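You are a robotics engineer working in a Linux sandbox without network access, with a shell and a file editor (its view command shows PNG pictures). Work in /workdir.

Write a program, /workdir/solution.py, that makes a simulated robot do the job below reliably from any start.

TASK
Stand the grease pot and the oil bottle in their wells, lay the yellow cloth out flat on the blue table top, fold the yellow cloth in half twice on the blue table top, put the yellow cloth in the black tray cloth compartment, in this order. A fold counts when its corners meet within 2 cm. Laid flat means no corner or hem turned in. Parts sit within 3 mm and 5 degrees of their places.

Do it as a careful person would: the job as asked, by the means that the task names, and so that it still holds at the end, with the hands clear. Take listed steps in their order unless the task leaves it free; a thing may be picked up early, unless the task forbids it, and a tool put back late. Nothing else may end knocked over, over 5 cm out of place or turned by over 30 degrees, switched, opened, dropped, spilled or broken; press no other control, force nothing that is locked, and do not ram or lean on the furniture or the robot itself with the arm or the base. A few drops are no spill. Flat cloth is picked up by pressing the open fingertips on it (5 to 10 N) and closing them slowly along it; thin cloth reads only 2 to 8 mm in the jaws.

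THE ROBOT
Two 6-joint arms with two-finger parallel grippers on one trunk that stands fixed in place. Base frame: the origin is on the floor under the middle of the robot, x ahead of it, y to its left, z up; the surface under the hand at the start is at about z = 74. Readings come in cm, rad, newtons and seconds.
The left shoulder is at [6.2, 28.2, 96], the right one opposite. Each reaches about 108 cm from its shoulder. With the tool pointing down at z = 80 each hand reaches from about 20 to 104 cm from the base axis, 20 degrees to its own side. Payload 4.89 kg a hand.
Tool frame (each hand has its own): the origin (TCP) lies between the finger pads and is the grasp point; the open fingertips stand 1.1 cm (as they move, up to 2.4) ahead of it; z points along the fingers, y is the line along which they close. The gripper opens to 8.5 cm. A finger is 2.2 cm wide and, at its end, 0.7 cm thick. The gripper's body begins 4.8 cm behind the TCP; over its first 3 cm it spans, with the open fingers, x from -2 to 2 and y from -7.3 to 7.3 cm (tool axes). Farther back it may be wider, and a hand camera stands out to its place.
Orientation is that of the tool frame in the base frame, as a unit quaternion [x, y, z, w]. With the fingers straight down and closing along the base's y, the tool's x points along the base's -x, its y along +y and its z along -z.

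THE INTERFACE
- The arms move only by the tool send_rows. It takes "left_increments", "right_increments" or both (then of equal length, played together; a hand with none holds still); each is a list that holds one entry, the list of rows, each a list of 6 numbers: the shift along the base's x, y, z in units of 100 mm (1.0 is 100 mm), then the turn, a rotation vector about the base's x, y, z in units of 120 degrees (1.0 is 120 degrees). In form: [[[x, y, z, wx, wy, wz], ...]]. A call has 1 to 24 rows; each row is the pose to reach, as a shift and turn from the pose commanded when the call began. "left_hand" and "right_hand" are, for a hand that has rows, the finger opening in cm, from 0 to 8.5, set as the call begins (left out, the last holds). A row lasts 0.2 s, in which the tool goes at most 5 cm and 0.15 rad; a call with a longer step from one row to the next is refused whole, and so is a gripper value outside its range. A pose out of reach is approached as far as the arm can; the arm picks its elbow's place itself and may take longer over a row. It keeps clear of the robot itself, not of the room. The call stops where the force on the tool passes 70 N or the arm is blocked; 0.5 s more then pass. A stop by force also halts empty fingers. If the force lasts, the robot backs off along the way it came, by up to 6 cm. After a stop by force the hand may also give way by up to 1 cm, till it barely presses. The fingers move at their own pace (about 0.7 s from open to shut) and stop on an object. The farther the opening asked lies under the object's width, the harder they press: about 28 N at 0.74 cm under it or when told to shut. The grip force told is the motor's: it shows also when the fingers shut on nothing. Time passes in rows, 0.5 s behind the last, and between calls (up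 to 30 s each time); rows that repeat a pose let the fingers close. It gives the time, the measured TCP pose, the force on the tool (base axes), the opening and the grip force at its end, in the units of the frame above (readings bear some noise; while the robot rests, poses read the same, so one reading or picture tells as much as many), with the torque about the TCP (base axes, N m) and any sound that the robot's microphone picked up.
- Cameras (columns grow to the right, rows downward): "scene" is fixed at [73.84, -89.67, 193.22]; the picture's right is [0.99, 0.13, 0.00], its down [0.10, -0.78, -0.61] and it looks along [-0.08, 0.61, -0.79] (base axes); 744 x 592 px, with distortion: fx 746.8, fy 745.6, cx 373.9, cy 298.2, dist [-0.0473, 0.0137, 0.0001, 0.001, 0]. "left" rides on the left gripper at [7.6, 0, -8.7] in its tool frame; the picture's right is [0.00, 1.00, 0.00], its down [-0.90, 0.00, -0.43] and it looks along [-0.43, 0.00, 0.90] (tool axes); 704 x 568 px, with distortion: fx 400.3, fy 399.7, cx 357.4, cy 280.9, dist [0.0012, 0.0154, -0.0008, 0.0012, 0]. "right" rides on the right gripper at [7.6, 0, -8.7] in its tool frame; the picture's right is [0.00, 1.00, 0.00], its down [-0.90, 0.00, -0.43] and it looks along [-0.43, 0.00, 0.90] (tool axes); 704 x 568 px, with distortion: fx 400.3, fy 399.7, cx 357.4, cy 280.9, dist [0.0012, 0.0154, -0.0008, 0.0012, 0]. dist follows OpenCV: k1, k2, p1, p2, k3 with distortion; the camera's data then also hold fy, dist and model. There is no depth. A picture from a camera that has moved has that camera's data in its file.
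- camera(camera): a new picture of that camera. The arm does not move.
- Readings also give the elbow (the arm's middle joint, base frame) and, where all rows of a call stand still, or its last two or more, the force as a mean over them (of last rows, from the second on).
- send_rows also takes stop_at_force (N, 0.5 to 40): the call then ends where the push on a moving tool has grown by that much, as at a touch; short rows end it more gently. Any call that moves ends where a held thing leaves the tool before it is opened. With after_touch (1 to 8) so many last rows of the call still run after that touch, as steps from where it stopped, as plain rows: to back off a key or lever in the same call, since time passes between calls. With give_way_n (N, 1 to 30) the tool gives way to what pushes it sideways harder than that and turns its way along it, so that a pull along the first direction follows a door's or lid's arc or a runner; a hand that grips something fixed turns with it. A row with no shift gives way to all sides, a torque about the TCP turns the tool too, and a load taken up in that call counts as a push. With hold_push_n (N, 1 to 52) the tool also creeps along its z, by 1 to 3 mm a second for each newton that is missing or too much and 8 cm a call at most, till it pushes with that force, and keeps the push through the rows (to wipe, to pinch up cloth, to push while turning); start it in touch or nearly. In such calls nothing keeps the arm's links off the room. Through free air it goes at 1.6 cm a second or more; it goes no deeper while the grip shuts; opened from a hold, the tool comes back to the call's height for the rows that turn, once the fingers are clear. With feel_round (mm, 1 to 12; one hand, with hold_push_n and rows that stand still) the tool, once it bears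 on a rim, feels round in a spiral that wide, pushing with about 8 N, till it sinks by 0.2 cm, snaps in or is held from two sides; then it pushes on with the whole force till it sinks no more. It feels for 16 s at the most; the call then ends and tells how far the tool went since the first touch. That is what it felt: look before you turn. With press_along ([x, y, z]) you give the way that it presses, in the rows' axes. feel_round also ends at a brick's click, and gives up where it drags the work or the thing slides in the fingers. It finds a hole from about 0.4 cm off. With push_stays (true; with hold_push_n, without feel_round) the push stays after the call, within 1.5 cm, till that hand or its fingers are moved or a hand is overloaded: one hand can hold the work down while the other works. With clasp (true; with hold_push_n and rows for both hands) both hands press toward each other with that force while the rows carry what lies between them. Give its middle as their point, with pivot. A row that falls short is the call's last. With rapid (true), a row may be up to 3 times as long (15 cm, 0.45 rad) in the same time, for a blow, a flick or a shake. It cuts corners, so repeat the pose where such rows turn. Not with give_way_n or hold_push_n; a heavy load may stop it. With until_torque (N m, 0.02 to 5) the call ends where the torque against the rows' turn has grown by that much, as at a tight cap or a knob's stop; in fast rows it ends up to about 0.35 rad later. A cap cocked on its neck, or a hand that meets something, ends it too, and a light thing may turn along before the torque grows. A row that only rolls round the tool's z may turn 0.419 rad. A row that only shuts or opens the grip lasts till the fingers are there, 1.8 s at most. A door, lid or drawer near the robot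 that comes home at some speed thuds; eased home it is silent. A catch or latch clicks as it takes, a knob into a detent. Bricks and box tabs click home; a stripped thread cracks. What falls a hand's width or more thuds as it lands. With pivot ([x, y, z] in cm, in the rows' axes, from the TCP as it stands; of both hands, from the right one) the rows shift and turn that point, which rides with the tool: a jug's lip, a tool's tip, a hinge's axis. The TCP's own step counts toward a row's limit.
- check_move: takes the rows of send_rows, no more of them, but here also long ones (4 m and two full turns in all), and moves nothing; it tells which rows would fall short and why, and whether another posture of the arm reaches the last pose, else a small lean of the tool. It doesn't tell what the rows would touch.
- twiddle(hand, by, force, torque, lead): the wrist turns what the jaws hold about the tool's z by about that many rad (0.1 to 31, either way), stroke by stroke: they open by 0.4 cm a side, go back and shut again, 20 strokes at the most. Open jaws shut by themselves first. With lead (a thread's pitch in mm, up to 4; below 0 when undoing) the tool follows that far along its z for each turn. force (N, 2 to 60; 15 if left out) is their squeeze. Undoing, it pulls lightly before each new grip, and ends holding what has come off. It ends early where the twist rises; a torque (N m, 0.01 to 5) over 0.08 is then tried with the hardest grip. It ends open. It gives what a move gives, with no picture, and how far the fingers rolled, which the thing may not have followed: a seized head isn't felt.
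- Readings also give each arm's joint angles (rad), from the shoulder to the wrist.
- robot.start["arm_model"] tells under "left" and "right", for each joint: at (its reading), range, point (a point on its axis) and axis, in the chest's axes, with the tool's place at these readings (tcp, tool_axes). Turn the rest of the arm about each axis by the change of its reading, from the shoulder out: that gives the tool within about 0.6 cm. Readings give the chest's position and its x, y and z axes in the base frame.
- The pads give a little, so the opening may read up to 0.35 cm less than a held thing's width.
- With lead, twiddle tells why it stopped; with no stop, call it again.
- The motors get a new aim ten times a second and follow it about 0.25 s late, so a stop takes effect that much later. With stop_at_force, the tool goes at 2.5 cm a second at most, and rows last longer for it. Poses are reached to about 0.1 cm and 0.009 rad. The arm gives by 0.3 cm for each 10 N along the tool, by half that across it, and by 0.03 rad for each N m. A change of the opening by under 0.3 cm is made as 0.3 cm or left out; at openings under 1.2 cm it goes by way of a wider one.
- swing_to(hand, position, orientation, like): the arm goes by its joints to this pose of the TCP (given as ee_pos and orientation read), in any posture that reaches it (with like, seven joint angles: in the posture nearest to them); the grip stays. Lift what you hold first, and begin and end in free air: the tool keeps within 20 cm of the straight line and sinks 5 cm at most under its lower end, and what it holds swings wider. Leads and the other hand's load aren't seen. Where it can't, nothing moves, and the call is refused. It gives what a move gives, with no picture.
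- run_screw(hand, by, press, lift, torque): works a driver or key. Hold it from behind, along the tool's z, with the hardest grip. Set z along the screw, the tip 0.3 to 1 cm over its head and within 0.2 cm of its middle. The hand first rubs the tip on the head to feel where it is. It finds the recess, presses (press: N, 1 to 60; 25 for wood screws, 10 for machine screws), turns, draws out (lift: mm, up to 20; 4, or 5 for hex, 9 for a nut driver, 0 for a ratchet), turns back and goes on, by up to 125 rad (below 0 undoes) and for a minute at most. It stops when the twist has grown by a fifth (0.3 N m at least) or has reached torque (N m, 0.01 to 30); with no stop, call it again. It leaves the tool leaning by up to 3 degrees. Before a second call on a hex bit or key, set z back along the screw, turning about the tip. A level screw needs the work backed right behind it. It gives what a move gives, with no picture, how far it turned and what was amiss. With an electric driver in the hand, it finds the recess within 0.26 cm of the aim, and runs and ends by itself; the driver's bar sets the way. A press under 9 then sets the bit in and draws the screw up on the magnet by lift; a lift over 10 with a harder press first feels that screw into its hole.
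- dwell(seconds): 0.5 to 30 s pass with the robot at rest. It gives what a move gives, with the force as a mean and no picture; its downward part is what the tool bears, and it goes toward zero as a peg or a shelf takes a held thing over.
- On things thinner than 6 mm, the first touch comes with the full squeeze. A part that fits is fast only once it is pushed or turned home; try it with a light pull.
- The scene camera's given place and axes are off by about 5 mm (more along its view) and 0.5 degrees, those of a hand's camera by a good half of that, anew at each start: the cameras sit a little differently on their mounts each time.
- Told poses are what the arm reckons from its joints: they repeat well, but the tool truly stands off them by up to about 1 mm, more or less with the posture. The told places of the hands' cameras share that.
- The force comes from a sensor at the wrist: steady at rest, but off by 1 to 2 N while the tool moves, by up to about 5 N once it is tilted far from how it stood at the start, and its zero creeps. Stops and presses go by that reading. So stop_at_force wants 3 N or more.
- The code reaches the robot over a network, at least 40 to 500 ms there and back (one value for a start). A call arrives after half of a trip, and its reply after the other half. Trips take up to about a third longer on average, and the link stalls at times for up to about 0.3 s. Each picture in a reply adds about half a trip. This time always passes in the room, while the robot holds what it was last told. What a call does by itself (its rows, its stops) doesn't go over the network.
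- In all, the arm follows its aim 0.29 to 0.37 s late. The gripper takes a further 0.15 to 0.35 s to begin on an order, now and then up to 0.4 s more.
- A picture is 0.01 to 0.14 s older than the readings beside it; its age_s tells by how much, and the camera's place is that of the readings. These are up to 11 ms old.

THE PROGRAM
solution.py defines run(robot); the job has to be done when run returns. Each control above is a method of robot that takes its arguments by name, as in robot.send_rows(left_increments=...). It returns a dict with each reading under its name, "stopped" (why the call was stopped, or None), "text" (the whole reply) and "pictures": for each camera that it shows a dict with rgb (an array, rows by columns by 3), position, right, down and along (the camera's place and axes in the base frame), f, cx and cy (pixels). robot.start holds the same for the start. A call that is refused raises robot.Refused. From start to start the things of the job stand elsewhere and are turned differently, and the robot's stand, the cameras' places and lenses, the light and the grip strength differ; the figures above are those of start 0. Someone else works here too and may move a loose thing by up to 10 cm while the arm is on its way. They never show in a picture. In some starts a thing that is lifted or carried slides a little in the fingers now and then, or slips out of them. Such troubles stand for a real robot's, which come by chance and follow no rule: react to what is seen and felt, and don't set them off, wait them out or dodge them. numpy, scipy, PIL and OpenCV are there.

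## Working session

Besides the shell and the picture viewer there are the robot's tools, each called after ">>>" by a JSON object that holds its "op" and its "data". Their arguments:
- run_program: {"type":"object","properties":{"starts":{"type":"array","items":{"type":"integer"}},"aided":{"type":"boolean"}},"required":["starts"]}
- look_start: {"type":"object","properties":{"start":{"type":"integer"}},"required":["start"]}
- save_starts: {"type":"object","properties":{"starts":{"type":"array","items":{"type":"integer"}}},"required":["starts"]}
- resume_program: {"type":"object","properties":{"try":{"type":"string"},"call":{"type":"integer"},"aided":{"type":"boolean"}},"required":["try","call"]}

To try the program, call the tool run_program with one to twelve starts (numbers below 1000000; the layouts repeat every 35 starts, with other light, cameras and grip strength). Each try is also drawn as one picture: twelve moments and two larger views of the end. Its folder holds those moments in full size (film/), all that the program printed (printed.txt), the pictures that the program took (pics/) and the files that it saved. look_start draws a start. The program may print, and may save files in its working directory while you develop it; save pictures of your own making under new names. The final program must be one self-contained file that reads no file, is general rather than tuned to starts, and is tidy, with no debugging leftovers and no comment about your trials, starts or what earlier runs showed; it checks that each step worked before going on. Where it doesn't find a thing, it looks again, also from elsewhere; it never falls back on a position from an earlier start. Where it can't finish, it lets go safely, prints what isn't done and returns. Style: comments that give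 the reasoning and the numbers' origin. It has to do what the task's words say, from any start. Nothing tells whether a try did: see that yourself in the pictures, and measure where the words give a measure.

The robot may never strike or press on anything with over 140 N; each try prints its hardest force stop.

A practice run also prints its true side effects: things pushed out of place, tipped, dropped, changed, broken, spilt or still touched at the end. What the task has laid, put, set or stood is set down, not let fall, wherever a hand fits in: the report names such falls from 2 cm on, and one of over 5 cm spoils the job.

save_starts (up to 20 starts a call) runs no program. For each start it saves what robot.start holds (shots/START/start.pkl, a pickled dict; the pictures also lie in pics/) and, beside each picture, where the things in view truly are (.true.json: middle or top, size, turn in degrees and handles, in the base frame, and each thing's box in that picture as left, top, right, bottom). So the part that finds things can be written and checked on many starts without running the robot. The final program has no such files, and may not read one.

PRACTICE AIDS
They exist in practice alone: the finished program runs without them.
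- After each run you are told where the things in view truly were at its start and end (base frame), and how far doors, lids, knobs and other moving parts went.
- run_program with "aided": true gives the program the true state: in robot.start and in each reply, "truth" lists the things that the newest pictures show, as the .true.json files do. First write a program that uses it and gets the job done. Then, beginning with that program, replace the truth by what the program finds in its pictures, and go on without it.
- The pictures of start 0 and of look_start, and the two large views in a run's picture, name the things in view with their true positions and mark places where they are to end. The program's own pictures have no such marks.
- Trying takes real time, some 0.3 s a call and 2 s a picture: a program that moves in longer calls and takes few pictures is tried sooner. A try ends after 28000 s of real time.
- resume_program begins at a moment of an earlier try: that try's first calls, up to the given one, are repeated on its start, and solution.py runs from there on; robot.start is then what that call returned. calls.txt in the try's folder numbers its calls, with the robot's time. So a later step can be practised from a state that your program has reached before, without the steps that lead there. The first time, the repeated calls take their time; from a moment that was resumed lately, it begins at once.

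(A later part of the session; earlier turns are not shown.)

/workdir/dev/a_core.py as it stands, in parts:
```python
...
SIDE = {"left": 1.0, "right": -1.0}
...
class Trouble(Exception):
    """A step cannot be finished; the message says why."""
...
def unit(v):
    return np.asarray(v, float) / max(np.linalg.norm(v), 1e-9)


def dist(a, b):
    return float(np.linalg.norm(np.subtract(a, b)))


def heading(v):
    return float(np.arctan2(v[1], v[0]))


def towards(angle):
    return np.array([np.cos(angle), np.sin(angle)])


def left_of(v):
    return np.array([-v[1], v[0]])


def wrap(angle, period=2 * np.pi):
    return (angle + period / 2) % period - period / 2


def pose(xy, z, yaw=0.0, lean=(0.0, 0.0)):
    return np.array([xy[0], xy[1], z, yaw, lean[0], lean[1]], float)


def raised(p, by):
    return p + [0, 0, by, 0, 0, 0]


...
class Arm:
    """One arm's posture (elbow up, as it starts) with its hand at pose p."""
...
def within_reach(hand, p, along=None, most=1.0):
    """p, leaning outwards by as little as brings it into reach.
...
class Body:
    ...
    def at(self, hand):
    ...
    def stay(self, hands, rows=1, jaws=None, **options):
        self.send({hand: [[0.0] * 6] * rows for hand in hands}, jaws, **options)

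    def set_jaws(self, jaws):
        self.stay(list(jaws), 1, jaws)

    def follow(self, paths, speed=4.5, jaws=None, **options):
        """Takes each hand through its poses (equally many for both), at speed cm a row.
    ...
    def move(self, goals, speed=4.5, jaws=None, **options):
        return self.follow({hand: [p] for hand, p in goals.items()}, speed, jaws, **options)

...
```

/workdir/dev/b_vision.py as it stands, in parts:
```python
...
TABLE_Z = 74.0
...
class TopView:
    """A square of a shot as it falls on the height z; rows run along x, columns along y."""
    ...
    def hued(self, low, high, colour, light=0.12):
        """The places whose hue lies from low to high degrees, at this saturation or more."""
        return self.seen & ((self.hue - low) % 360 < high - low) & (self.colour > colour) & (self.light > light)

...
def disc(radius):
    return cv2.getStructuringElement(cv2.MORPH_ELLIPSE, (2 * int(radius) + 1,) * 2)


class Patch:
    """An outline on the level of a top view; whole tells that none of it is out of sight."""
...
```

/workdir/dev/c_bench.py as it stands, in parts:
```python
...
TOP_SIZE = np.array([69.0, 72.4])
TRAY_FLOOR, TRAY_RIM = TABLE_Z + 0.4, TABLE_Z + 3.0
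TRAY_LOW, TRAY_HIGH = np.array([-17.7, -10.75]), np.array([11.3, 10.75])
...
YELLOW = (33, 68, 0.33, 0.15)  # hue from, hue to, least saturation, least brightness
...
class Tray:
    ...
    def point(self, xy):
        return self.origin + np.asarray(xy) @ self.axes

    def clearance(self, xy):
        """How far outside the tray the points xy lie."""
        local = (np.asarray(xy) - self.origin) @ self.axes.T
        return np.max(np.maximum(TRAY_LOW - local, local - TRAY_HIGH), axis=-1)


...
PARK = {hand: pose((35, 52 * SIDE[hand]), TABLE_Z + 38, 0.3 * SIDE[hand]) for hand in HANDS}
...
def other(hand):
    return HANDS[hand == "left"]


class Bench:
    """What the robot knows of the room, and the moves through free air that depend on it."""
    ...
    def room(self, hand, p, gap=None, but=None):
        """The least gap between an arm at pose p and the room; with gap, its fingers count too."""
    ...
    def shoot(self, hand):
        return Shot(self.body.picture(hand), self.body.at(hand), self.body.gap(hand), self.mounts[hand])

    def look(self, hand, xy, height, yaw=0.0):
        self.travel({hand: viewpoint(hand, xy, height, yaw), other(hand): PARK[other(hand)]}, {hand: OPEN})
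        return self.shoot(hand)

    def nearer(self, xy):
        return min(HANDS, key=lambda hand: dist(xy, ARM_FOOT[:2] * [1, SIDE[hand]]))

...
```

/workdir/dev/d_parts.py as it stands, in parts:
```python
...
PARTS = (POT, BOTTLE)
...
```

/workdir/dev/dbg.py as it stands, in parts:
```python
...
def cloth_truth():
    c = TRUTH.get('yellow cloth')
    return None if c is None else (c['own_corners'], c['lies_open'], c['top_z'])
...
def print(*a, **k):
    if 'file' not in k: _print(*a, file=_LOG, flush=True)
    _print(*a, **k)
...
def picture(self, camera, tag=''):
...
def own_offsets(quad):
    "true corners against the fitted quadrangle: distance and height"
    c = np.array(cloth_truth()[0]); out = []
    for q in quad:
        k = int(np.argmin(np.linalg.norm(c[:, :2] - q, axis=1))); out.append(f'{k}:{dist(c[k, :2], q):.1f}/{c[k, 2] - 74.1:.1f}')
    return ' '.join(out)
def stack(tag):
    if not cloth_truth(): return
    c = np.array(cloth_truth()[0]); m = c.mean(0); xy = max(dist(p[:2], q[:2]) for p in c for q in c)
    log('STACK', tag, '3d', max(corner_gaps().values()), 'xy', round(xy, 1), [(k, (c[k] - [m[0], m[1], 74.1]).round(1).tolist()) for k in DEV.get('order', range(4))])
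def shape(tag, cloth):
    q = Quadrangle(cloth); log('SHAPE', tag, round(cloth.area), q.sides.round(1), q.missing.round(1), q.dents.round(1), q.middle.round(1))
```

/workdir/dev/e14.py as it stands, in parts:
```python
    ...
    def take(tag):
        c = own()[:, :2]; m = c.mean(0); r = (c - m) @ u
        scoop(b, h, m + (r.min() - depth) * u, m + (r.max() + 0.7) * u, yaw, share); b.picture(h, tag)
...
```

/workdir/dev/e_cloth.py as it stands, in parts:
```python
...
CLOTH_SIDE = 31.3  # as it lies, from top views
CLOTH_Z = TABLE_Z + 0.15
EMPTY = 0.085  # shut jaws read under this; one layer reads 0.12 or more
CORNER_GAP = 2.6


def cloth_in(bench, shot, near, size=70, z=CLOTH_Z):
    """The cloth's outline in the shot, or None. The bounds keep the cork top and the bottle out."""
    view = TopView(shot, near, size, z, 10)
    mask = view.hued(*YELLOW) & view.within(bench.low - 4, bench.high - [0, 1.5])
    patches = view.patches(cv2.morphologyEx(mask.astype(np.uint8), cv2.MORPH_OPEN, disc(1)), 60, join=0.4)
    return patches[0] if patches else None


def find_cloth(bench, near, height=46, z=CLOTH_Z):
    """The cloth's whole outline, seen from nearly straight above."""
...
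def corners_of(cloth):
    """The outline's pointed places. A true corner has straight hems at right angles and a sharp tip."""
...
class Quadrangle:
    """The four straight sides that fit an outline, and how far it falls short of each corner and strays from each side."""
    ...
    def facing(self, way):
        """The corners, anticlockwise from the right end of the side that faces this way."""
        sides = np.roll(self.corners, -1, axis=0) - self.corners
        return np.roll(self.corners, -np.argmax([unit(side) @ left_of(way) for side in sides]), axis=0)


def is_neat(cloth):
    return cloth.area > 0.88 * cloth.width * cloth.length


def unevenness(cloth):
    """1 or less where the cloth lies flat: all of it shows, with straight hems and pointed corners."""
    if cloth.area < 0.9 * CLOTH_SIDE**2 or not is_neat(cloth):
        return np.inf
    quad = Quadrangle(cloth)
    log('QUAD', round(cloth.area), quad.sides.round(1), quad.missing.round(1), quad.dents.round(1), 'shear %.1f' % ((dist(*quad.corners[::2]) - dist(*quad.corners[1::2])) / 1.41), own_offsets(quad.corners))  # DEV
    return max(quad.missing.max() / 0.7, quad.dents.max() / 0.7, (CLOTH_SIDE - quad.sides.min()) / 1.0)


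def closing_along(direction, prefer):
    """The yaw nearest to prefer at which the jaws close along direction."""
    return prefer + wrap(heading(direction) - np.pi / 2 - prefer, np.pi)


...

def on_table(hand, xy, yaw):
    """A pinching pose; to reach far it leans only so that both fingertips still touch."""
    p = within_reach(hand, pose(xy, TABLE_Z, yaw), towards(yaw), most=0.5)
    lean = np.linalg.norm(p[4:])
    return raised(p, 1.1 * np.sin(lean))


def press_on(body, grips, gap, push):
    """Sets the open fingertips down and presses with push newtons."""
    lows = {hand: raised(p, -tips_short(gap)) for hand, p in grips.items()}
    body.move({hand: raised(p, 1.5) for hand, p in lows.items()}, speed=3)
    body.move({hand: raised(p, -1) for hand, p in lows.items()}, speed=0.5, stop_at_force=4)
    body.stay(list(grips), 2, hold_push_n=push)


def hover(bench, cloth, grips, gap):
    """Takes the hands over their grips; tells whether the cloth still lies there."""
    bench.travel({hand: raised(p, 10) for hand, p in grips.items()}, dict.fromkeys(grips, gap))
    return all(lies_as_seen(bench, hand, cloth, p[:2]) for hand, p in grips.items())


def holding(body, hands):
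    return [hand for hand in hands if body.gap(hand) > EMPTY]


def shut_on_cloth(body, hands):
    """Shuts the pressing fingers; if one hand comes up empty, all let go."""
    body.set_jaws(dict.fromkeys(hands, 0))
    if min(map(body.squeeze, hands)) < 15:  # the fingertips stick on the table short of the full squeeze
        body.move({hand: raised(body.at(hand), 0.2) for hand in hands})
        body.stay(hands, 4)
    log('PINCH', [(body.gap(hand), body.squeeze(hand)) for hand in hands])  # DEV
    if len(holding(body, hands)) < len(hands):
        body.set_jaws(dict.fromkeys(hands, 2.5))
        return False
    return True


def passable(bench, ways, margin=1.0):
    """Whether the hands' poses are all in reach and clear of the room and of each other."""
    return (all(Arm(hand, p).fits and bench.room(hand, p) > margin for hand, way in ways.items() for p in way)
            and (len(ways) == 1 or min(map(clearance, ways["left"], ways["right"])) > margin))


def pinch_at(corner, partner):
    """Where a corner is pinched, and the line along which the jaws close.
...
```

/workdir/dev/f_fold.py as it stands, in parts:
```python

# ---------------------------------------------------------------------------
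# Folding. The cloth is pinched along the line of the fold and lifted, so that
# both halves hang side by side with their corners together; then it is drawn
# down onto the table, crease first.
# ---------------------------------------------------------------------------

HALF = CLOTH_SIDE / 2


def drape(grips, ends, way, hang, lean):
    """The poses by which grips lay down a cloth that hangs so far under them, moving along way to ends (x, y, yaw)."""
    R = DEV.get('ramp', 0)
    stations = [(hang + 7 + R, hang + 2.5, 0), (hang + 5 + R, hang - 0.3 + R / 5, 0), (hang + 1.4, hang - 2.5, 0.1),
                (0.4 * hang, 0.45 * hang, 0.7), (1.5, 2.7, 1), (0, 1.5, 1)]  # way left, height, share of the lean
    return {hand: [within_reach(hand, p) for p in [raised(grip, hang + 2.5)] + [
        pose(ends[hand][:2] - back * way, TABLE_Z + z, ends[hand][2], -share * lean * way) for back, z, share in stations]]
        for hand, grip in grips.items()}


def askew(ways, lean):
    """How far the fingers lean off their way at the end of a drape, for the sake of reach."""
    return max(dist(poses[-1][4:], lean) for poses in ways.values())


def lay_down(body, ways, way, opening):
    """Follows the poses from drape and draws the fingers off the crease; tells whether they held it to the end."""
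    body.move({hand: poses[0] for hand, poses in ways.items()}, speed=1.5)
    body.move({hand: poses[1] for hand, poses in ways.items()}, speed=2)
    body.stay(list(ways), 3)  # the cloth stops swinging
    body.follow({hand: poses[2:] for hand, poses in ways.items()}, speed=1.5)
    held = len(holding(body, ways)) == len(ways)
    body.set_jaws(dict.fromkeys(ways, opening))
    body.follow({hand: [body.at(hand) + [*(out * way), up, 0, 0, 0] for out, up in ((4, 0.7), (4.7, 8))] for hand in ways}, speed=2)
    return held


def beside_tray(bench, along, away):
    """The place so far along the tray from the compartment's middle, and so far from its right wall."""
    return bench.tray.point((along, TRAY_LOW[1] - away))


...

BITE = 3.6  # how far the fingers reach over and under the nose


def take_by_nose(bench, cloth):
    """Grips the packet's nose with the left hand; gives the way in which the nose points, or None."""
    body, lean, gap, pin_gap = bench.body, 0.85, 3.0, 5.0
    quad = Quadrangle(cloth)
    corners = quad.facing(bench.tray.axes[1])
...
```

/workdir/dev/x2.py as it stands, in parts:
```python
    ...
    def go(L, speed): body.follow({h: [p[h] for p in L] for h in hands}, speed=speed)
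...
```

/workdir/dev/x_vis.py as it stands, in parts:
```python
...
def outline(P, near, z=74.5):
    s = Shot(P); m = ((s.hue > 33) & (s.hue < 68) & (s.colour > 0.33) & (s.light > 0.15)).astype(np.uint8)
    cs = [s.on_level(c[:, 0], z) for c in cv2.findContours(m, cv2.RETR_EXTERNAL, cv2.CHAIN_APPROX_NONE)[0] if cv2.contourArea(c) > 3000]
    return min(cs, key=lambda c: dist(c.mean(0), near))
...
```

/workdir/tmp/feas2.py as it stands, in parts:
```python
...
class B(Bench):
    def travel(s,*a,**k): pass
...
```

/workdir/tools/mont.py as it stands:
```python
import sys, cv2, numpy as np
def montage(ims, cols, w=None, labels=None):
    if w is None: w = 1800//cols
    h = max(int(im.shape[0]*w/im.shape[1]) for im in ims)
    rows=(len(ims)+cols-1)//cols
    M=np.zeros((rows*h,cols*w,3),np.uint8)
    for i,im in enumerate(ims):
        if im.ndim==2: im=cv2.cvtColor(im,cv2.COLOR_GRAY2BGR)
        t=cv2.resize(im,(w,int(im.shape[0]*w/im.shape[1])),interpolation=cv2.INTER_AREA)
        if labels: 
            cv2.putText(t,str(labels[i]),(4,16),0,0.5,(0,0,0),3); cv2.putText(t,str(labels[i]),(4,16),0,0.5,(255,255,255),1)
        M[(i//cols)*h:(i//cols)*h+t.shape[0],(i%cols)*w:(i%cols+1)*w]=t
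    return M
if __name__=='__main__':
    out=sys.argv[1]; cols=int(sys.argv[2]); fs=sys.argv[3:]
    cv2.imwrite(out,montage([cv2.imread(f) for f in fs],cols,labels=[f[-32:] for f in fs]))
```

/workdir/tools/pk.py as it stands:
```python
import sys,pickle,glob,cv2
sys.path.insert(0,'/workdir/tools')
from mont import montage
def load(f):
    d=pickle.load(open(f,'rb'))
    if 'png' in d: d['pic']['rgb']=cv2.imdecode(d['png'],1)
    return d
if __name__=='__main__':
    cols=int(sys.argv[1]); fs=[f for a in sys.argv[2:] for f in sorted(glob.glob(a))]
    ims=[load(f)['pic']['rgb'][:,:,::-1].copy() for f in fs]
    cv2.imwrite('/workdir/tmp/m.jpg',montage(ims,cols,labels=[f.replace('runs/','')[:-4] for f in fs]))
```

View /workdir/tmp/m.jpg

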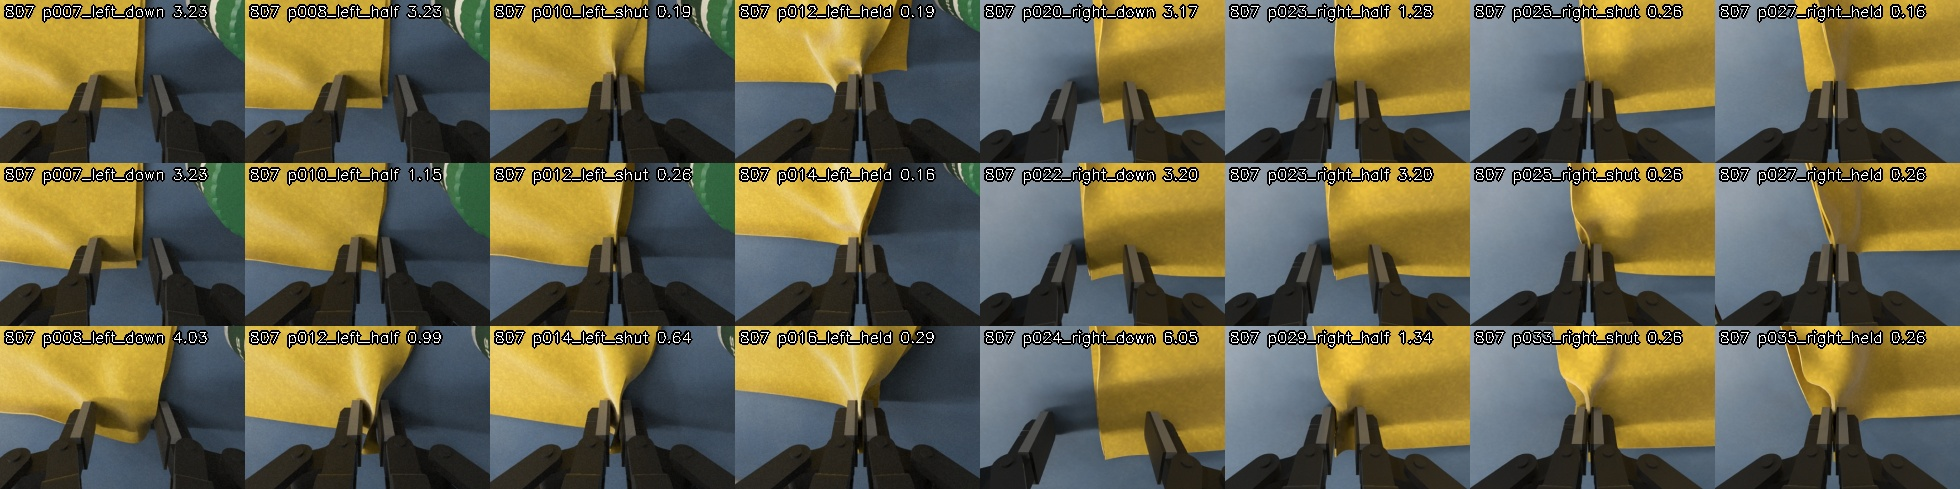

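```bash
cd /workdir; cp dev/e_cloth.py dev/old_e_cloth_040.txt; cp dev/f_fold.py dev/old_f_fold_046.txt; sed -n '/^def pinch_at/,/^class Lay/p' dev/old_e_cloth_029.txt; cat tools/off.py; cat tools/mock.py | head -60
```

```text
def pinch_at(corner, partner):
    """Where a corner is pinched, and the line along which the jaws close.

    A true corner is taken square to the hem that leads to its partner, with
    the outer finger just off that hem. Fingers that pull along the hem would
    hold it taut between them, and a pinch on the very tip creases it for good.
    """
    if corner.doubt > 4:
        return corner.tip + 1.5 * corner.inwards, corner.inwards
    hems = [towards(heading(corner.inwards) + turn) for turn in (-np.pi / 4, np.pi / 4)]
    return corner.tip + CORNER_GAP / 2 * (hems[0] + hems[1]), min(hems, key=lambda hem: hem @ (partner.tip - corner.tip))


class Lay:
"offline: the program's parts, and saved pictures as Shots"
import sys,glob,pickle,os
sys.path.insert(0,'/workdir/tools')
from pk import load
from mont import montage
for _f in ('a_core','b_vision','c_bench','d_parts','e_cloth','f_fold'):
    if os.path.exists(f'/workdir/dev/{_f}.py'): exec(compile(open(f'/workdir/dev/{_f}.py').read(),_f,'exec'))
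np.set_printoptions(precision=2,suppress=True,linewidth=200)
class _R: pass
def shot(f,mount=None):
    d=load(f); r=_R(); r.start=d['reply']; b=Body(r); h='left' if '_left_' in os.path.basename(f) else 'right'
    s=Shot(d['pic'],b.at(h),b.gap(h),np.array(d.get('mount',np.zeros(6))) if mount is None else mount); s.hand=h; s.file=f; s.pose=b.at(h)
    s.truth={t['name']:t for t in d.get('truth') or []}
    return s
def shots(g): return [shot(f) for f in sorted(glob.glob(g))]
def runs(n): return sorted(glob.glob(f'/workdir/runs/{n}_*'),key=lambda d:int(d.split('start')[-1].split('_')[0]))
def img(v): return (np.clip(v.rgb[:,:,::-1],0,1)*255*np.where(v.seen,1,0.4)[...,None]).astype(np.uint8).copy()
def px(v,xy): return tuple(int(round(t)) for t in ((np.asarray(xy)[:2]-v.origin)*v.scale)[::-1])
def show(ims,cols,w=None,labels=None): cv2.imwrite('/workdir/tmp/m.jpg',montage(ims,cols,labels=labels or ['']*len(ims),**({'w':w} if w else {})))
"kinematic stand-in for the robot, to catch plain bugs"
import sys, pickle, numpy as np, runpy, os, copy
from scipy.spatial.transform import Rotation as R
class Refused(Exception): pass
class Mock:
    Refused = Refused
    def __init__(s, n):
        s.start = pickle.load(open(f'/workdir/shots/{n}/start.pkl', 'rb'))
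        import json, glob
        s.start['truth'] = [t for f in glob.glob(f'/workdir/shots/{n}/pics/*.true.json') for t in json.load(open(f))['things']]
        for t in s.start['truth']:
            if t['name'] == 'yellow cloth': s.cl = t
        s.r = {k: v for k, v in s.start.items() if k not in ('pictures', 'truth')}; s.n = 0
    def send_rows(s, **k):
        s.r = copy.deepcopy(s.r); s.r['stopped'] = None; s.r['text'] = ''; s.n += 1
        for h in ('left', 'right'):
            if h + '_increments' in k:
                rows = np.array(k[h + '_increments'][0]); assert 1 <= len(rows) <= 24
                d = np.diff(np.vstack([np.zeros(6), rows]), axis=0)
                assert np.linalg.norm(d[:, :3], axis=1).max() <= 0.5, 'long row'
                q = R.from_rotvec(np.vstack([np.zeros(3), rows[:, 3:]]) * np.radians(120))
                assert (q[1:] * q[:-1].inv()).magnitude().max() <= 0.15, 'long turn'
                s.r[h + '_ee_pos'] = list(np.array(s.r[h + '_ee_pos']) + rows[-1, :3] * 10)
                s.r[h + '_orientation'] = list((q[-1] * R.from_quat(s.r[h + '_orientation'])).as_quat())
                if h + '_hand' in k: s.r[h + '_finger_gap'] = max(k[h + '_hand'], 0.2)
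        if s.n > 12: s.cl['lies_open'] = 1; s.cl['own_corners'] = [[75, -28, 74.1], [75, 3, 74.1], [44, 3.1, 74.1], [44, -28.1, 74.1]]
        return s.r
    def camera(s, camera): return dict(pictures=s.start['pictures'], truth=s.start['truth'])
    def dwell(s, seconds): return s.r
n = int(sys.argv[1]); os.makedirs(f'/workdir/tmp/mock_start{n}', exist_ok=True); os.chdir(f'/workdir/tmp/mock_start{n}')
runpy.run_path('/workdir/solution.py')['run'](Mock(n % 35)); print('mock ok')
```

```bash
cd /workdir; python3 - <<'E'
s=open('dev/old_e_cloth_029.txt').read()
head=s[:s.index('class Lay:')]
head=head.replace('''def shut_on_cloth(body, hands):''','''def shut_on_cloth(body, hands):''')
tail='''def let_go_of_hem(body, hands, way):
    """Opens the hands just over the table and draws them off along way."""
    body.set_jaws(dict.fromkeys(hands, 2.5))
    body.follow({hand: [body.at(hand) + [*(4 * way), up, 0, 0, 0] for up in (0.3, 6)] for hand in hands}, speed=1.5)


class Lay:
    """The way by which two grips hang the cloth up and lay it down towards the robot, with the hands abreast."""

    HEIGHT = 36  # the hanging cloth is just off the table
    DRAW = 37    # a little more than the cloth's length, so that its far hem is dragged straight

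    def __init__(self, bench, cloth, corners, styles):
        """styles gives for each hand the half turns of its wrist, and how far its jaws are askew to the corner."""
        # Nearer in than 46 cm the wrists crowd each other; the knuckles need 9 cm to the wall.
        self.near = max(bench.low[0] + 8, 46)
        self.far = min(self.near + self.DRAW, bench.high[0] - 9)
        self.tray_side = bench.tray.point([TRAY_LOW, (TRAY_HIGH[0], TRAY_LOW[1])])[:, 1].min()
        across = unit(corners[0].tip - corners[1].tip)
        turns_over = left_of(across) @ (cloth.middle - corners[0].tip) > 0
        inwards = left_of(across) * (1 if turns_over else -1)
        self.turn = wrap(np.pi / 2 - heading(across))
        self.grips, self.yaws = {}, {}
        for hand, corner, partner, (half_turns, skew) in zip(HANDS, corners, corners[::-1], styles):
            xy, closing = pinch_at(corner, partner)
            yaw = closing_along(closing, half_turns * np.pi)
            self.grips[hand] = on_table(hand, xy, yaw + skew)
            # In the air the pinched edges are turned to lie along the line between the hands.
            self.yaws[hand] = yaw + wrap(heading(inwards) - heading(closing), np.pi) + self.turn
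        self.width = dist(*(p[:2] for p in self.grips.values()))
        self.turns_over = turns_over
        self.cost = abs(self.turn) + 4 * sum(abs(skew) for _, skew in styles) + sum(
            0.3 * abs(p[3] - Arm(hand, p).bearing) + 0.5 * abs(self.yaws[hand] + SIDE[hand] * np.pi / 2)
            + 3 * np.linalg.norm(p[4:]) for hand, p in self.grips.items())

    def middle_y(self, width):
        """The folds need some room between the cloth and the tray."""
        return self.tray_side - max(22, width / 2 + 5)

    def abreast(self, width, stations):
        """Both hands' poses at these (x, height, lean), so far apart."""
        return {hand: [within_reach(hand, pose((x, self.middle_y(width) + SIDE[hand] * width / 2), TABLE_Z + z, self.yaws[hand], (lean, 0)))
                       for x, z, lean in stations] for hand in HANDS}

    def up(self):
        start = np.mean([p[:2] for p in self.grips.values()], axis=0)
        end, ways = np.array([self.far - 8, self.middle_y(self.width)]), {hand: [] for hand in HANDS}
        for share in np.linspace(0, 1, 9)[1:]:
            turned = np.clip((share - 0.25) / 0.75, 0, 1)
            across = towards(np.pi / 2 - self.turn * (1 - turned)) * (self.width / 2 - min(1, 4 * share))
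            for hand, grip in self.grips.items():
                ways[hand].append(within_reach(hand, pose(
                    start + turned * (end - start) + SIDE[hand] * across, TABLE_Z + self.HEIGHT * min(1, 1.6 * share),
                    grip[3] + turned * (self.yaws[hand] - grip[3]))))
        return ways

    def down(self, width, lean=0.0):
        return self.abreast(width, [(self.far, 33, 0), (self.far - 4, 27.5, 0), ((self.far + self.near) / 2, 16, 0.2 * lean),
                                    (self.near + 6, 5, 0.9 * lean), (self.near, release_height(lean), lean)])

    def possible(self, bench):
        return (all(bench.room(hand, p, CORNER_GAP) > 0.1 and Arm(hand, p).fits for hand, p in self.grips.items())
                and clearance(*self.grips.values()) > 1 and passable(bench, self.down(29)) and passable(bench, self.up()))


def release_height(lean):
    """Upright fingers set down on the table would crease the cloth round their tips; leaning ones may go lower."""
    return 2.8 - 1.3 * lean


def plan_lay(bench, cloth, tried):
    """The lay by the likeliest pair of neighbouring corners that the hands can take. tried holds pairs of places."""
    pairs = []
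    for a, b in itertools.permutations(corners_of(cloth)[:14], 2):
        span = dist(a.tip, b.tip)
        again = sum(all(min(dist(corner.tip, xy) for xy in places) < 3.5 for corner in (a, b)) for places in tried)
        if span > 12:
            doubt = np.log(max(a.doubt, 1.5) * max(b.doubt, 1.5))
            # A pinch bends the tip under. Only on the cloth's other side can that be smoothed out.
            same_side = left_of(a.tip - b.tip) @ (cloth.middle - a.tip) < 0
            turn = abs(wrap(np.pi / 2 - heading(a.tip - b.tip)))
            pairs.append((doubt - min(span, 31) / 20 + 2 * (span > CLOTH_SIDE + 1.5) + 1.2 * again + 0.2 * turn
                          + same_side * (3 if is_open(cloth) else 0.05), a, b, turn))
    styles = list(itertools.product((-1, 0, 1), (-0.5, 0, 0.5)))
    for cost, a, b, turn in sorted(pairs, key=lambda pair: pair[0]):
        lays = [Lay(bench, cloth, (a, b), both) for both in itertools.product(styles, repeat=2) if turn < 2.2]
        for lay in sorted(lays, key=lambda lay: lay.cost):
            if lay.possible(bench):
                log('PAIR', round(cost, 2), [(c.tip.round(1).tolist(), round(c.doubt, 1), nearest_own(c.tip)) for c in (a, b)], round(lay.turn, 1), 'flip' * bool(lay.turns_over))  # DEV
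                return lay
    return None


def spread(bench, lay):
    """Hangs the pinched cloth up, draws it taut and lays it down; gives the places where it was let go."""
    body = bench.body
    body.follow(lay.up(), speed=3)
    if len(holding(body, HANDS)) == 2:
        body.follow(lay.abreast(lay.width, [(lay.far - 8, lay.HEIGHT, 0)]), speed=3)
        body.follow(lay.abreast(42, [(lay.far - 8, lay.HEIGHT, 0)]), speed=0.5, stop_at_force=3.5)
    width = dist(*(body.at(hand)[:2] for hand in HANDS)) - 0.8  # slack, so that the hem is not stretched
    lean = next((lean for lean in LEANS if passable(bench, lay.down(width, lean))), 0)
    log('TAUT', round(width + 0.8, 1), [body.gap(hand) for hand in HANDS], lean)  # DEV
    hands, down = holding(body, HANDS), lay.down(width, lean)
    if len(hands) == 1:  # the other has lost its hold: this one lays the cloth down alone, clear of the tray
        hand = hands[0]
        bench.travel({other(hand): PARK[other(hand)]})
        down = {hand: lay.down(0)[hand]}
    if hands:
        body.move({hand: way[0] for hand, way in down.items()}, speed=2)
        body.follow({hand: way[1:] for hand, way in down.items()}, speed=2.5)
        let_go_of_hem(body, hands, -AHEAD)
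    return [way[-1][:2] for way in down.values()]


def tip_of(bench, corner, out):
    """How far the cloth's tip falls short of corner, and how high it stands: from a view straight down and a slanting one."""
    reaches, slants = [], []
    for aside in (2, -12):
        shot = bench.look(bench.nearer(corner), corner + aside * out, 22, closing_along(out, 0))
        cloth = cloth_in(bench, shot, corner - 3 * out, 20)
        if cloth is None:
            return np.inf, 0.0
        reaches.append(np.max((cloth.outline - corner) @ out))
        slants.append((corner - shot.place[:2]) @ out / (shot.place[2] - TABLE_Z))
    return -reaches[0], (reaches[1] - reaches[0]) / (slants[1] - slants[0])


def smooth(bench, edge, out, layers=1, flap=1.5, bend=1.2):
    """Strokes a turned-up tip outwards, up to edge. It springs back unless it is bent a little the other way:
    so the fingers then press on it, close by bend, and open again."""
    body, gap = bench.body, 3.6
    presses = [(hand, on_table(hand, edge - (0.55 + gap / 2) * out, closing_along(out, turn)))
               for hand in HANDS for turn in (-1.6, 1.6)]
    hand, press = min(presses, key=lambda choice: 10 * (not Arm(*choice).fits or bench.room(*choice, gap) < 0.3)
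                      + 10 * np.linalg.norm(choice[1][4:]) + 0.1 * abs(choice[1][3]) + Arm(*choice).stretch / 100)
    skim = raised(press, 0.1 + 0.2 * layers)
    start = skim - [*(2 * flap * out), 0, 0, 0, 0]
    bench.travel({hand: raised(start, 5), other(hand): PARK[other(hand)]}, {hand: gap})
    body.picture(hand, 'sm0')  # DEV
    body.follow({hand: [raised(start, 0.7), start, skim + [*(0 * out if bend else 1.5 * out), 0, 0, 0, 0]]}, speed=0.8)
    if bend:
        body.move({hand: raised(press, -1.5)}, speed=0.4, stop_at_force=4)
        for jaws in (gap, gap - bend, gap):
            body.stay([hand], 3, {hand: jaws}, hold_push_n=6)
    body.move({hand: raised(body.at(hand), 5)}, speed=2)


def settle_tips(bench, cloth):
    """Smooths the tips that stand up or lie turned over; gives the outline, and whether all four now lie flat."""
    open_tips, stroked, flat = [0, 1, 2, 3], set(), True
    for bend, share in ((1.2, 0), (1.4, 0.5), (1.5, 0), (1.5, 1), (0, 0)):
        corners = Quadrangle(cloth).facing(AHEAD)
        for k in list(open_tips):
            # Creases from a pinch run along the far or the near hem, so the first bend is square to these.
            lengthwise, sideways = unit(corners[k] - corners[3 - k]), unit(corners[k] - corners[k ^ 1])
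            short, height = tip_of(bench, corners[k], unit(lengthwise + sideways))
            log('TIP', k, round(short, 2), round(height, 2), own_offsets([corners[k]]) if cloth_truth() else '')  # DEV
            if height > 0.75 and bend:
                out = unit((1 - share) * lengthwise + share * sideways)
                smooth(bench, corners[k] - 1.05 * unit(lengthwise + sideways) * np.sqrt(2) + (0.5 if share == 0.5 else 1.05) * out, out, 1, 1.5 + max(short - 0.8, 0), bend)
            elif short > 0.6 and k not in stroked and bend and short < 5:
                stroked.add(k)
                smooth(bench, corners[k], unit(lengthwise + sideways), 1, short + 0.5, 0)
            else:
                open_tips.remove(k)
                flat = flat and short <= 0.6 and height < 1.1
        cloth = find_cloth(bench, cloth.middle)
        if not open_tips or not is_open(cloth):
            break
    return cloth, flat


def lay_flat(bench, near):
    """Lays the cloth out; gives its outline."""
    body, tried, unmoved = bench.body, [], None
    for round_ in range(9):
        cloth = find_cloth(bench, near)
        log('CLOTH', round(cloth.area), cloth_truth(), [(round(c.doubt, 1), nearest_own(c.tip)) for c in corners_of(cloth) if c.doubt != 12])  # DEV
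        if is_open(cloth):
            cloth, tips_flat = settle_tips(bench, cloth)
            if unevenness(cloth) <= 1 + 0.15 * max(round_ - 3, 0) and tips_flat:
                return cloth
        near = cloth.middle
        lay = plan_lay(bench, cloth, tried)
        if lay is None:
            raise Trouble("no two corners of the cloth can be reached")
        if not hover(bench, cloth, lay.grips, CORNER_GAP) and (unmoved is None or dist(unmoved, near) > 1):
            unmoved = near
            continue
        press_on(body, lay.grips, CORNER_GAP, 6)
        if shut_on_cloth(body, HANDS):
            tried = [spread(bench, lay)]
            near = np.mean(tried[0], axis=0) + 12.5 * AHEAD
        else:
            tried.append([p[:2] for p in lay.grips.values()])
    raise Trouble("the cloth does not come to lie flat")
'''
head=head.replace("CORNER_GAP = 2.6\n","CORNER_GAP = 2.6\nLEANS = (0.6, 0.4, 0.2, 0.0)  # of fingers that lay a hem down, the best first\nAHEAD = np.array([1.0, 0.0])\n")
head=head.replace('''def unevenness(cloth):''','''def is_open(cloth):
    return cloth.area > 0.9 * CLOTH_SIDE**2 and is_neat(cloth)


def unevenness(cloth):''').replace("    if cloth.area < 0.9 * CLOTH_SIDE**2 or not is_neat(cloth):\n        return np.inf","    if not is_open(cloth):\n        return np.inf")
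open('dev/e_cloth.py','w').write(head+tail)

s=open('dev/old_f_fold_046.txt').read()
rest=s[s.index('# ---------------------------------------------------------------------------\n# Putting the packet away.'):]
new='''

# ---------------------------------------------------------------------------
# Folding. Both hands pinch one side of the cloth at its ends, carry it over in
# an arc and lay it on the other side, whose corners they look at on the way.
# ---------------------------------------------------------------------------

HALF = CLOTH_SIDE / 2
SCOOP_GAP, SCOOP_LEAN, SCOOP_SLIDE = 3.5, 0.2, 1.5


class End(NamedTuple):
    """One end of the side that is carried over."""
    start: np.ndarray    # the corner that is pinched
    goal: np.ndarray     # the corner that it is to meet
    aside: np.ndarray    # outwards, along the side
    inset: float         # of the pinch, from the corner along the side
    scooped: bool        # two loose layers are to be taken

    def pinch(self, way):
        """Where the fingers shut. A scoop starts 0.7 cm off the hem."""
        return self.start - self.inset * self.aside + way * (SCOOP_GAP / 2 - 0.7 + SCOOP_SLIDE if self.scooped else CORNER_GAP / 2)

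    def release(self, way):
        """2.6 cm of cloth are in the fingers, and falling flat it reaches 0.4 cm further."""
        return self.goal - self.inset * self.aside - 3.0 * way


class Fold(NamedTuple):
    ends: dict   # by hand
    grips: dict
    arcs: dict
    way: np.ndarray


def arc(hand, grip, release, way, lean):
    """The poses from grip to release. The cloth hangs straight under the fingers, so that it drags nothing along."""
    top, low = dist(grip[:2], release) / 2 - 1.5, release_height(lean)
    stations = [(0.02, 1.5, 0), (0.2, 0.45 * top, 0), (0.46, top, 0), (0.55, top - 0.5, 0.2), (0.8, low + 0.4 * (top - low), 0.8), (1, low, 1)]
    splay = (grip[4:] @ left_of(way)) * left_of(way)
    return [within_reach(hand, pose(grip[:2] + share * (release - grip[:2]), TABLE_Z + z, grip[3], splay - leaning * lean * way))
            for share, z, leaning in stations]


def plan_fold(bench, ends):
    """Which hand takes which end, and how. Where the ends are close, the hands splay to keep their wrists apart."""
    way, plans = unit(sum(end.goal - end.start for end in ends)), []
    splays = [(0, 0), (0, 0.2), (0, 0.3), (0, 0.4), (0, 0.5), (0.1, 0.5), (0.2, 0.5)]
    for hands, turns, splay in itertools.product((HANDS, HANDS[::-1]), itertools.product((-1, 0, 1), repeat=2), splays):
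        grips = {hand: on_table(hand, end.pinch(way), closing_along(way, turn * np.pi), -by * end.aside)
                 for hand, end, turn, by in zip(hands, ends, turns, splay)}
        if passable(bench, {hand: [p] for hand, p in grips.items()}, 0.5):
            cost = sum((9 if end.scooped else 3) * np.linalg.norm(grips[hand][4:]) + 0.3 * (towards(grips[hand][3]) @ end.aside > 0)
                       for hand, end in zip(hands, ends))
            plans += [(cost - 2 * lean, hands, grips, lean) for lean in LEANS]
    for cost, hands, grips, lean in sorted(plans, key=lambda plan: plan[0]):
        arcs = {hand: arc(hand, grips[hand], end.release(way), way, lean) for hand, end in zip(hands, ends)}
        if passable(bench, arcs, 0.5):
            log('FOLD plan', hands, lean, [p[3:].round(2).tolist() for p in grips.values()], [a[-1][4:].round(2).tolist() for a in arcs.values()])  # DEV
            return Fold(dict(zip(hands, ends)), grips, arcs, way)
    raise Trouble("the cloth lies out of reach for folding")


def scoop(body, hand, grip, way):
    """Takes two loose layers. Pressing level on them, the outer finger would pass over the lower one;
    so it leans till it runs on the table, and pushes both hems up into the jaws."""
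    tilted = grip + [0, 0, SCOOP_GAP / 2 * np.sin(SCOOP_LEAN), 0, *(SCOOP_LEAN * way)]
    press_on(body, {hand: tilted - [*(SCOOP_SLIDE * way), 0, 0, 0, 0]}, SCOOP_GAP, 6)
    body.move({hand: body.at(hand) + [*(SCOOP_SLIDE * way), 0, 0, 0, 0]}, speed=0.4, hold_push_n=5)
    for gap in (2.5, 1.5):
        body.stay([hand], 2, {hand: gap}, hold_push_n=7)


def take_side(bench, cloth, fold):
    """Pinches both ends; tells whether both hold."""
    body = bench.body
    if not hover(bench, cloth, fold.grips, CORNER_GAP):
        return False
    plain = {hand: fold.grips[hand] for hand, end in fold.ends.items() if not end.scooped}
    for hand in fold.ends.keys() - plain.keys():
        body.move({h: raised(p, 2.5) for h, p in fold.grips.items()}, jaws={hand: SCOOP_GAP})
        scoop(body, hand, fold.grips[hand], fold.way)
        if not shut_on_cloth(body, [hand]):
            return False
    press_on(body, plain, CORNER_GAP, 6)
    return shut_on_cloth(body, list(plain))


def shift_of(bench, hand, end, way):
    """How far the goal has moved (the pinch drags the cloth along), as the hand sees it; None if it does not."""
    view = TopView(bench.shoot(hand), end.goal, 10, CLOTH_Z + 0.1, 20)
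    offsets = np.dstack([view.x, view.y]) - end.goal
    along, aside, cloth = offsets @ way, offsets @ end.aside, view.hued(*YELLOW)
    cloth = cv2.morphologyEx(cloth.astype(np.uint8), cv2.MORPH_OPEN, disc(2)) > 0
    near_end = cloth & (aside > -2.5)
    if near_end.sum() < view.scale**2:
        return None
    shift = np.array([along[near_end].max(), 0])
    shift[1] = aside[cloth & (along > shift[0] - 1.5)].max()
    just_past = (np.abs(along - shift[0]) < 0.5) & (np.abs(aside - shift[1]) < 0.5)
    log('SHIFT', hand, shift.round(2), view.seen[just_past].all())  # DEV
    return shift @ [way, end.aside] if np.abs(shift).max() < 3 and view.seen[just_past].all() else None


def carry_over(bench, fold):
    body, arcs = bench.body, fold.arcs
    body.follow({hand: poses[:2] for hand, poses in arcs.items()}, speed=1.5)
    for hand in HANDS: body.picture(hand, 'lifted')  # DEV
    body.follow({hand: poses[2:-1] for hand, poses in arcs.items()}, speed=1.5)
    shifts = {hand: shift_of(bench, hand, end, fold.way) for hand, end in fold.ends.items()}
    seen = [shift for shift in shifts.values() if shift is not None] + [np.zeros(2)]
    body.move({hand: poses[-1] + [*(seen[0] if shifts[hand] is None else shifts[hand]), 0, 0, 0, 0]
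               for hand, poses in arcs.items()}, speed=1)
    for hand in HANDS: body.picture(hand, 'held')  # DEV
    let_go_of_hem(body, HANDS, fold.way)


def fold_in_half(bench, cloth, way, layers):
    """Folds the cloth along way; gives its outline afterwards, or None if nothing was folded.

    Seen along way, the second fold has the cloth's corners on its right and the first crease on its left.
    """
    right_goal, left_goal, left, right = Quadrangle(cloth).facing(way)
    aside = unit(right + right_goal - left - left_goal)
    ends = [End(right, right_goal, aside, 1.3 if layers == 1 else 1.5, layers == 2),
            End(left, left_goal, -aside, 1.3 if layers == 1 else 2.2, False)]
    fold = plan_fold(bench, ends)
    if not take_side(bench, cloth, fold):
        bench.body.set_jaws(dict.fromkeys(HANDS, 2.5))
        return None
    carry_over(bench, fold)
    near, z = (cloth.middle + (right_goal + left_goal) / 2) / 2, TABLE_Z + 0.25 * layers
    cloth = find_cloth(bench, near, 38, z)
    report(f'carried{layers}', cloth)  # DEV
    corners = Quadrangle(cloth).facing(fold.way)
    for corner, end in zip(corners[:3 - layers], ends):
        smooth(bench, corner - 1.05 * end.aside, fold.way, 2 * layers)
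    cloth = find_cloth(bench, near, 38, z)
    report(f'smoothed{layers}', cloth)  # DEV
    return cloth


'''
rest=rest.replace("BITE = 3.6  # how far the fingers reach over and under the nose\n",'''BITE = 3.6  # how far the fingers reach over and under the nose


def beside_tray(bench, along, away):
    """The place so far along the tray from the compartment's middle, and so far from its right wall."""
    return bench.tray.point((along, TRAY_LOW[1] - away))
''')
open('dev/f_fold.py','w').write(new+rest)
s=open('dev/e_cloth.py').read()
s=s.replace('''def on_table(hand, xy, yaw):''','''def on_table(hand, xy, yaw, lean=(0.0, 0.0)):''').replace('''    p = within_reach(hand, pose(xy, TABLE_Z, yaw), towards(yaw), most=0.5)
    lean = np.linalg.norm(p[4:])
    return raised(p, 1.1 * np.sin(lean))''','''    p = within_reach(hand, pose(xy, TABLE_Z, yaw, lean), towards(yaw), most=0.5)
    return raised(p, 1.1 * np.sin(np.linalg.norm(p[4:])))''')
open('dev/e_cloth.py','w').write(s)
E
cat >> dev/dbg.py <<'E'
def report(tag, cloth):
    shape(tag, cloth); c = np.array(cloth_truth()[0]); fr, fl, nl, nr = DEV['order']
    if tag.endswith('1'): log('FOLD1', tag, 'T-B', (c[fl] - c[nl]).round(1), (c[fr] - c[nr]).round(1), 'z', (c[[nl, nr], 2] - 74.1).round(1))
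    else: stack(tag)
def order_of(cloth):
    c = np.array(cloth_truth()[0]); DEV['order'] = [int(np.argmin(np.linalg.norm(c[:, :2] - q, axis=1))) for q in Quadrangle(cloth).facing(np.array([1.0, 0]))]; return DEV['order']
E
cat > tmp/feas4.py <<'E'
exec(open('/workdir/tools/off.py').read())
import time
T=pickle.load(open('/workdir/tmp/tables.pkl','rb')); DEV={}
def log(*a): print('     ',*a)
def nearest_own(x): return None
def rect(m,a,b):
    P=np.array([[-a,-b],[a,-b],[a,b],[-a,b]])/2+m
    return Patch(np.vstack([np.linspace(P[k],P[(k+1)%4],100,endpoint=False) for k in range(4)]))
for c in T:
    c=np.array(c); b=Bench(None); b.low,b.high=c-TOP_SIZE/2,c+TOP_SIZE/2; b.tray=Tray(c+[-12.75,23.5],0)
    for p in PARTS: b.posts[p.name]=(b.tray.point(p.well),p.width/2,TRAY_FLOOR+p.height)
    near=max(b.low[0]+8,46)-3; m=np.array([near+15.65,c[1]+12.75-22]); cl=rect(m,31.3,31.3); print(c); t=time.time()
    lay=plan_lay(b,cl,[]); print('      lean',lay and next((l for l in LEANS if passable(b,lay.down(28,l))),None))
    for cloth,way,layers in ((cl,-AHEAD,1),(rect(m-[7.8,0],15.6,31.3),np.array([0,-1.]),2)):
        right_goal, left_goal, left, right = Quadrangle(cloth).facing(way); aside = unit(right + right_goal - left - left_goal)
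        ends = [End(right, right_goal, aside, 1.3 if layers == 1 else 1.5, layers == 2), End(left, left_goal, -aside, 1.3 if layers == 1 else 2.2, False)]
        try: plan_fold(b,ends)
        except Trouble as e: print('     ',e)
    print('      t',round(time.time()-t,1))
E
python3 tmp/feas4.py 2>&1 | cut -c1-190
```

```text
[ 54.8 -31.3]
      PAIR -0.74 [([74.2, -25.0], 0.7, None), ([74.2, -56.1], 0.7, None)] 0.0 flip
      lean 0.2
      FOLD plan ('left', 'right') 0.2 [[-1.57, 0.0, -0.32], [1.57, 0.0, 0.0]] [[0.2, -0.32], [0.2, -0.0]]
      FOLD plan ('left', 'right') 0.4 [[0.0, 0.0, 0.0], [0.0, -0.4, 0.0]] [[0.36, -0.49], [-0.4, 0.4]]
      t 0.8
[ 54.8 -11.3]
      PAIR -0.74 [([74.2, -5.0], 0.7, None), ([74.2, -36.1], 0.7, None)] 0.0 flip
      lean 0.2
      FOLD plan ('left', 'right') 0.2 [[-1.57, 0.0, 0.0], [1.57, 0.0, 0.0]] [[0.2, -0.0], [0.2, 0.0]]
      FOLD plan ('right', 'left') 0.6 [[0.0, 0.0, 0.0], [-3.14, -0.3, -0.0]] [[0.0, 0.6], [0.08, 0.04]]
      t 0.4
[54.8 -6.3]
      PAIR -0.74 [([74.2, 0.0], 0.7, None), ([74.2, -31.1], 0.7, None)] 0.0 flip
      lean 0.2
      FOLD plan ('left', 'right') 0.2 [[-1.57, 0.0, 0.0], [1.57, 0.0, 0.0]] [[0.2, -0.0], [0.2, -0.0]]
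      FOLD plan ('right', 'left') 0.6 [[0.0, 0.0, 0.0], [-3.14, -0.3, -0.0]] [[0.0, 0.6], [0.03, 0.15]]
      t 0.4
[54.8 -1.3]
      PAIR -0.74 [([74.2, 5.0], 0.7, None), ([74.2, -26.1], 0.7, None)] 0.0 flip
      lean 0.4
      FOLD plan ('left', 'right') 0.4 [[-1.57, 0.0, 0.0], [1.57, 0.0, 0.0]] [[0.4, -0.0], [0.4, -0.0]]
      FOLD plan ('right', 'left') 0.6 [[0.0, 0.0, 0.0], [-3.14, -0.3, 0.0]] [[0.0, 0.6], [-0.06, 0.28]]
      t 0.4
[59.8 -6.3]
      PAIR -0.74 [([74.2, 0.0], 0.7, None), ([74.2, -31.1], 0.7, None)] 0.0 flip
      lean 0.2
      FOLD plan ('left', 'right') 0.2 [[-1.57, 0.0, 0.0], [1.57, 0.0, 0.0]] [[0.2, -0.0], [0.2, -0.0]]
      FOLD plan ('right', 'left') 0.6 [[0.0, 0.0, 0.0], [-3.14, -0.3, -0.0]] [[0.0, 0.6], [0.03, 0.15]]
      t 0.4
[59.8  3.7]
      PAIR -0.74 [([74.2, 10.0], 0.7, None), ([74.2, -21.1], 0.7, None)] 0.0 flip
      lean 0.6
      FOLD plan ('left', 'right') 0.6 [[-1.57, 0.0, 0.0], [1.57, 0.0, 0.0]] [[0.6, -0.0], [0.6, 0.0]]
      FOLD plan ('right', 'left') 0.6 [[0.0, 0.0, 0.0], [-3.14, -0.4, 0.0]] [[0.0, 0.6], [-0.19, 0.35]]
      t 0.4
[ 64.8 -11.3]
      PAIR -0.74 [([74.2, -5.0], 0.7, None), ([74.2, -36.1], 0.7, None)] 0.0 flip
      lean 0.2
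      FOLD plan ('left', 'right') 0.2 [[-1.57, 0.0, 0.0], [1.57, 0.0, 0.0]] [[0.2, -0.0], [0.2, 0.0]]
      FOLD plan ('right', 'left') 0.6 [[0.0, 0.0, 0.0], [-3.14, -0.3, -0.0]] [[0.0, 0.6], [0.08, 0.04]]
      t 0.4
[64.8 -1.3]
      PAIR -0.74 [([74.2, 5.0], 0.7, None), ([74.2, -26.1], 0.7, None)] 0.0 flip
      lean 0.4
      FOLD plan ('left', 'right') 0.4 [[-1.57, 0.0, 0.0], [1.57, 0.0, 0.0]] [[0.4, -0.0], [0.4, -0.0]]
      FOLD plan ('right', 'left') 0.6 [[0.0, 0.0, 0.0], [-3.14, -0.3, 0.0]] [[0.0, 0.6], [-0.06, 0.28]]
      t 0.4
[64.8  3.7]
      PAIR -0.74 [([74.2, 10.0], 0.7, None), ([74.2, -21.1], 0.7, None)] 0.0 flip
      lean 0.6
      FOLD plan ('left', 'right') 0.6 [[-1.57, 0.0, 0.0], [1.57, 0.0, 0.0]] [[0.6, -0.0], [0.6, 0.0]]
      FOLD plan ('right', 'left') 0.6 [[0.0, 0.0, 0.0], [-3.14, -0.4, 0.0]] [[0.0, 0.6], [-0.19, 0.35]]
      t 0.4
[ 69.8 -11.3]
      PAIR -0.74 [([74.2, -5.0], 0.7, None), ([74.2, -36.1], 0.7, None)] 0.0 flip
      lean 0.2
      FOLD plan ('left', 'right') 0.2 [[-1.57, 0.0, 0.0], [1.57, 0.0, 0.0]] [[0.2, -0.0], [0.2, 0.0]]
      FOLD plan ('right', 'left') 0.6 [[0.0, 0.0, 0.0], [-3.14, -0.3, -0.0]] [[0.0, 0.6], [0.08, 0.04]]
      t 0.4
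[69.8 -6.3]
      PAIR -0.74 [([74.2, 0.0], 0.7, None), ([74.2, -31.1], 0.7, None)] 0.0 flip
      lean 0.2
      FOLD plan ('left', 'right') 0.2 [[-1.57, 0.0, 0.0], [1.57, 0.0, 0.0]] [[0.2, -0.0], [0.2, -0.0]]
      FOLD plan ('right', 'left') 0.6 [[0.0, 0.0, 0.0], [-3.14, -0.3, -0.0]] [[0.0, 0.6], [0.03, 0.15]]
      t 0.4
[ 74.8 -31.3]
      PAIR -0.74 [([76.5, -25.0], 0.7, None), ([76.5, -56.1], 0.7, None)] 0.0 flip
      lean 0.4
      FOLD plan ('left', 'right') 0.4 [[1.57, -0.0, -0.44], [1.57, 0.0, 0.0]] [[0.4, -0.44], [0.4, -0.0]]
      FOLD plan ('left', 'right') 0.4 [[0.0, 0.0, 0.0], [0.0, -0.4, 0.0]] [[0.39, -0.52], [-0.4, 0.4]]
      t 0.8
[ 74.8 -11.3]
      PAIR -0.74 [([76.5, -5.0], 0.7, None), ([76.5, -36.1], 0.7, None)] 0.0 flip
      lean 0.2
      FOLD plan ('left', 'right') 0.2 [[-1.57, 0.0, 0.0], [1.57, 0.0, 0.0]] [[0.2, -0.0], [0.2, 0.0]]
      FOLD plan ('right', 'left') 0.6 [[0.0, 0.0, 0.0], [-3.14, -0.3, -0.0]] [[0.0, 0.6], [0.14, -0.02]]
      t 0.4
[79.8 -6.3]
      PAIR -0.74 [([81.5, 0.0], 0.7, None), ([81.5, -31.1], 0.7, None)] 0.0 flip
      lean 0.6
      FOLD plan ('left', 'right') 0.6 [[-1.57, 0.0, 0.0], [1.57, 0.0, 0.0]] [[0.6, -0.0], [0.6, -0.0]]
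      FOLD plan ('right', 'left') 0.6 [[0.0, 0.0, 0.0], [-3.14, -0.3, -0.0]] [[0.0, 0.6], [0.16, 0.04]]
      t 0.4
[79.8  3.7]
      PAIR -0.74 [([81.5, 10.0], 0.7, None), ([81.5, -21.1], 0.7, None)] 0.0 flip
      lean 0.6
      FOLD plan ('left', 'right') 0.6 [[-1.57, 0.0, 0.0], [1.57, 0.0, 0.0]] [[0.6, -0.0], [0.6, 0.0]]
      FOLD plan ('right', 'left') 0.6 [[0.0, 0.0, 0.0], [-3.14, -0.4, 0.0]] [[0.0, 0.6], [-0.07, 0.25]]
      t 0.4
```

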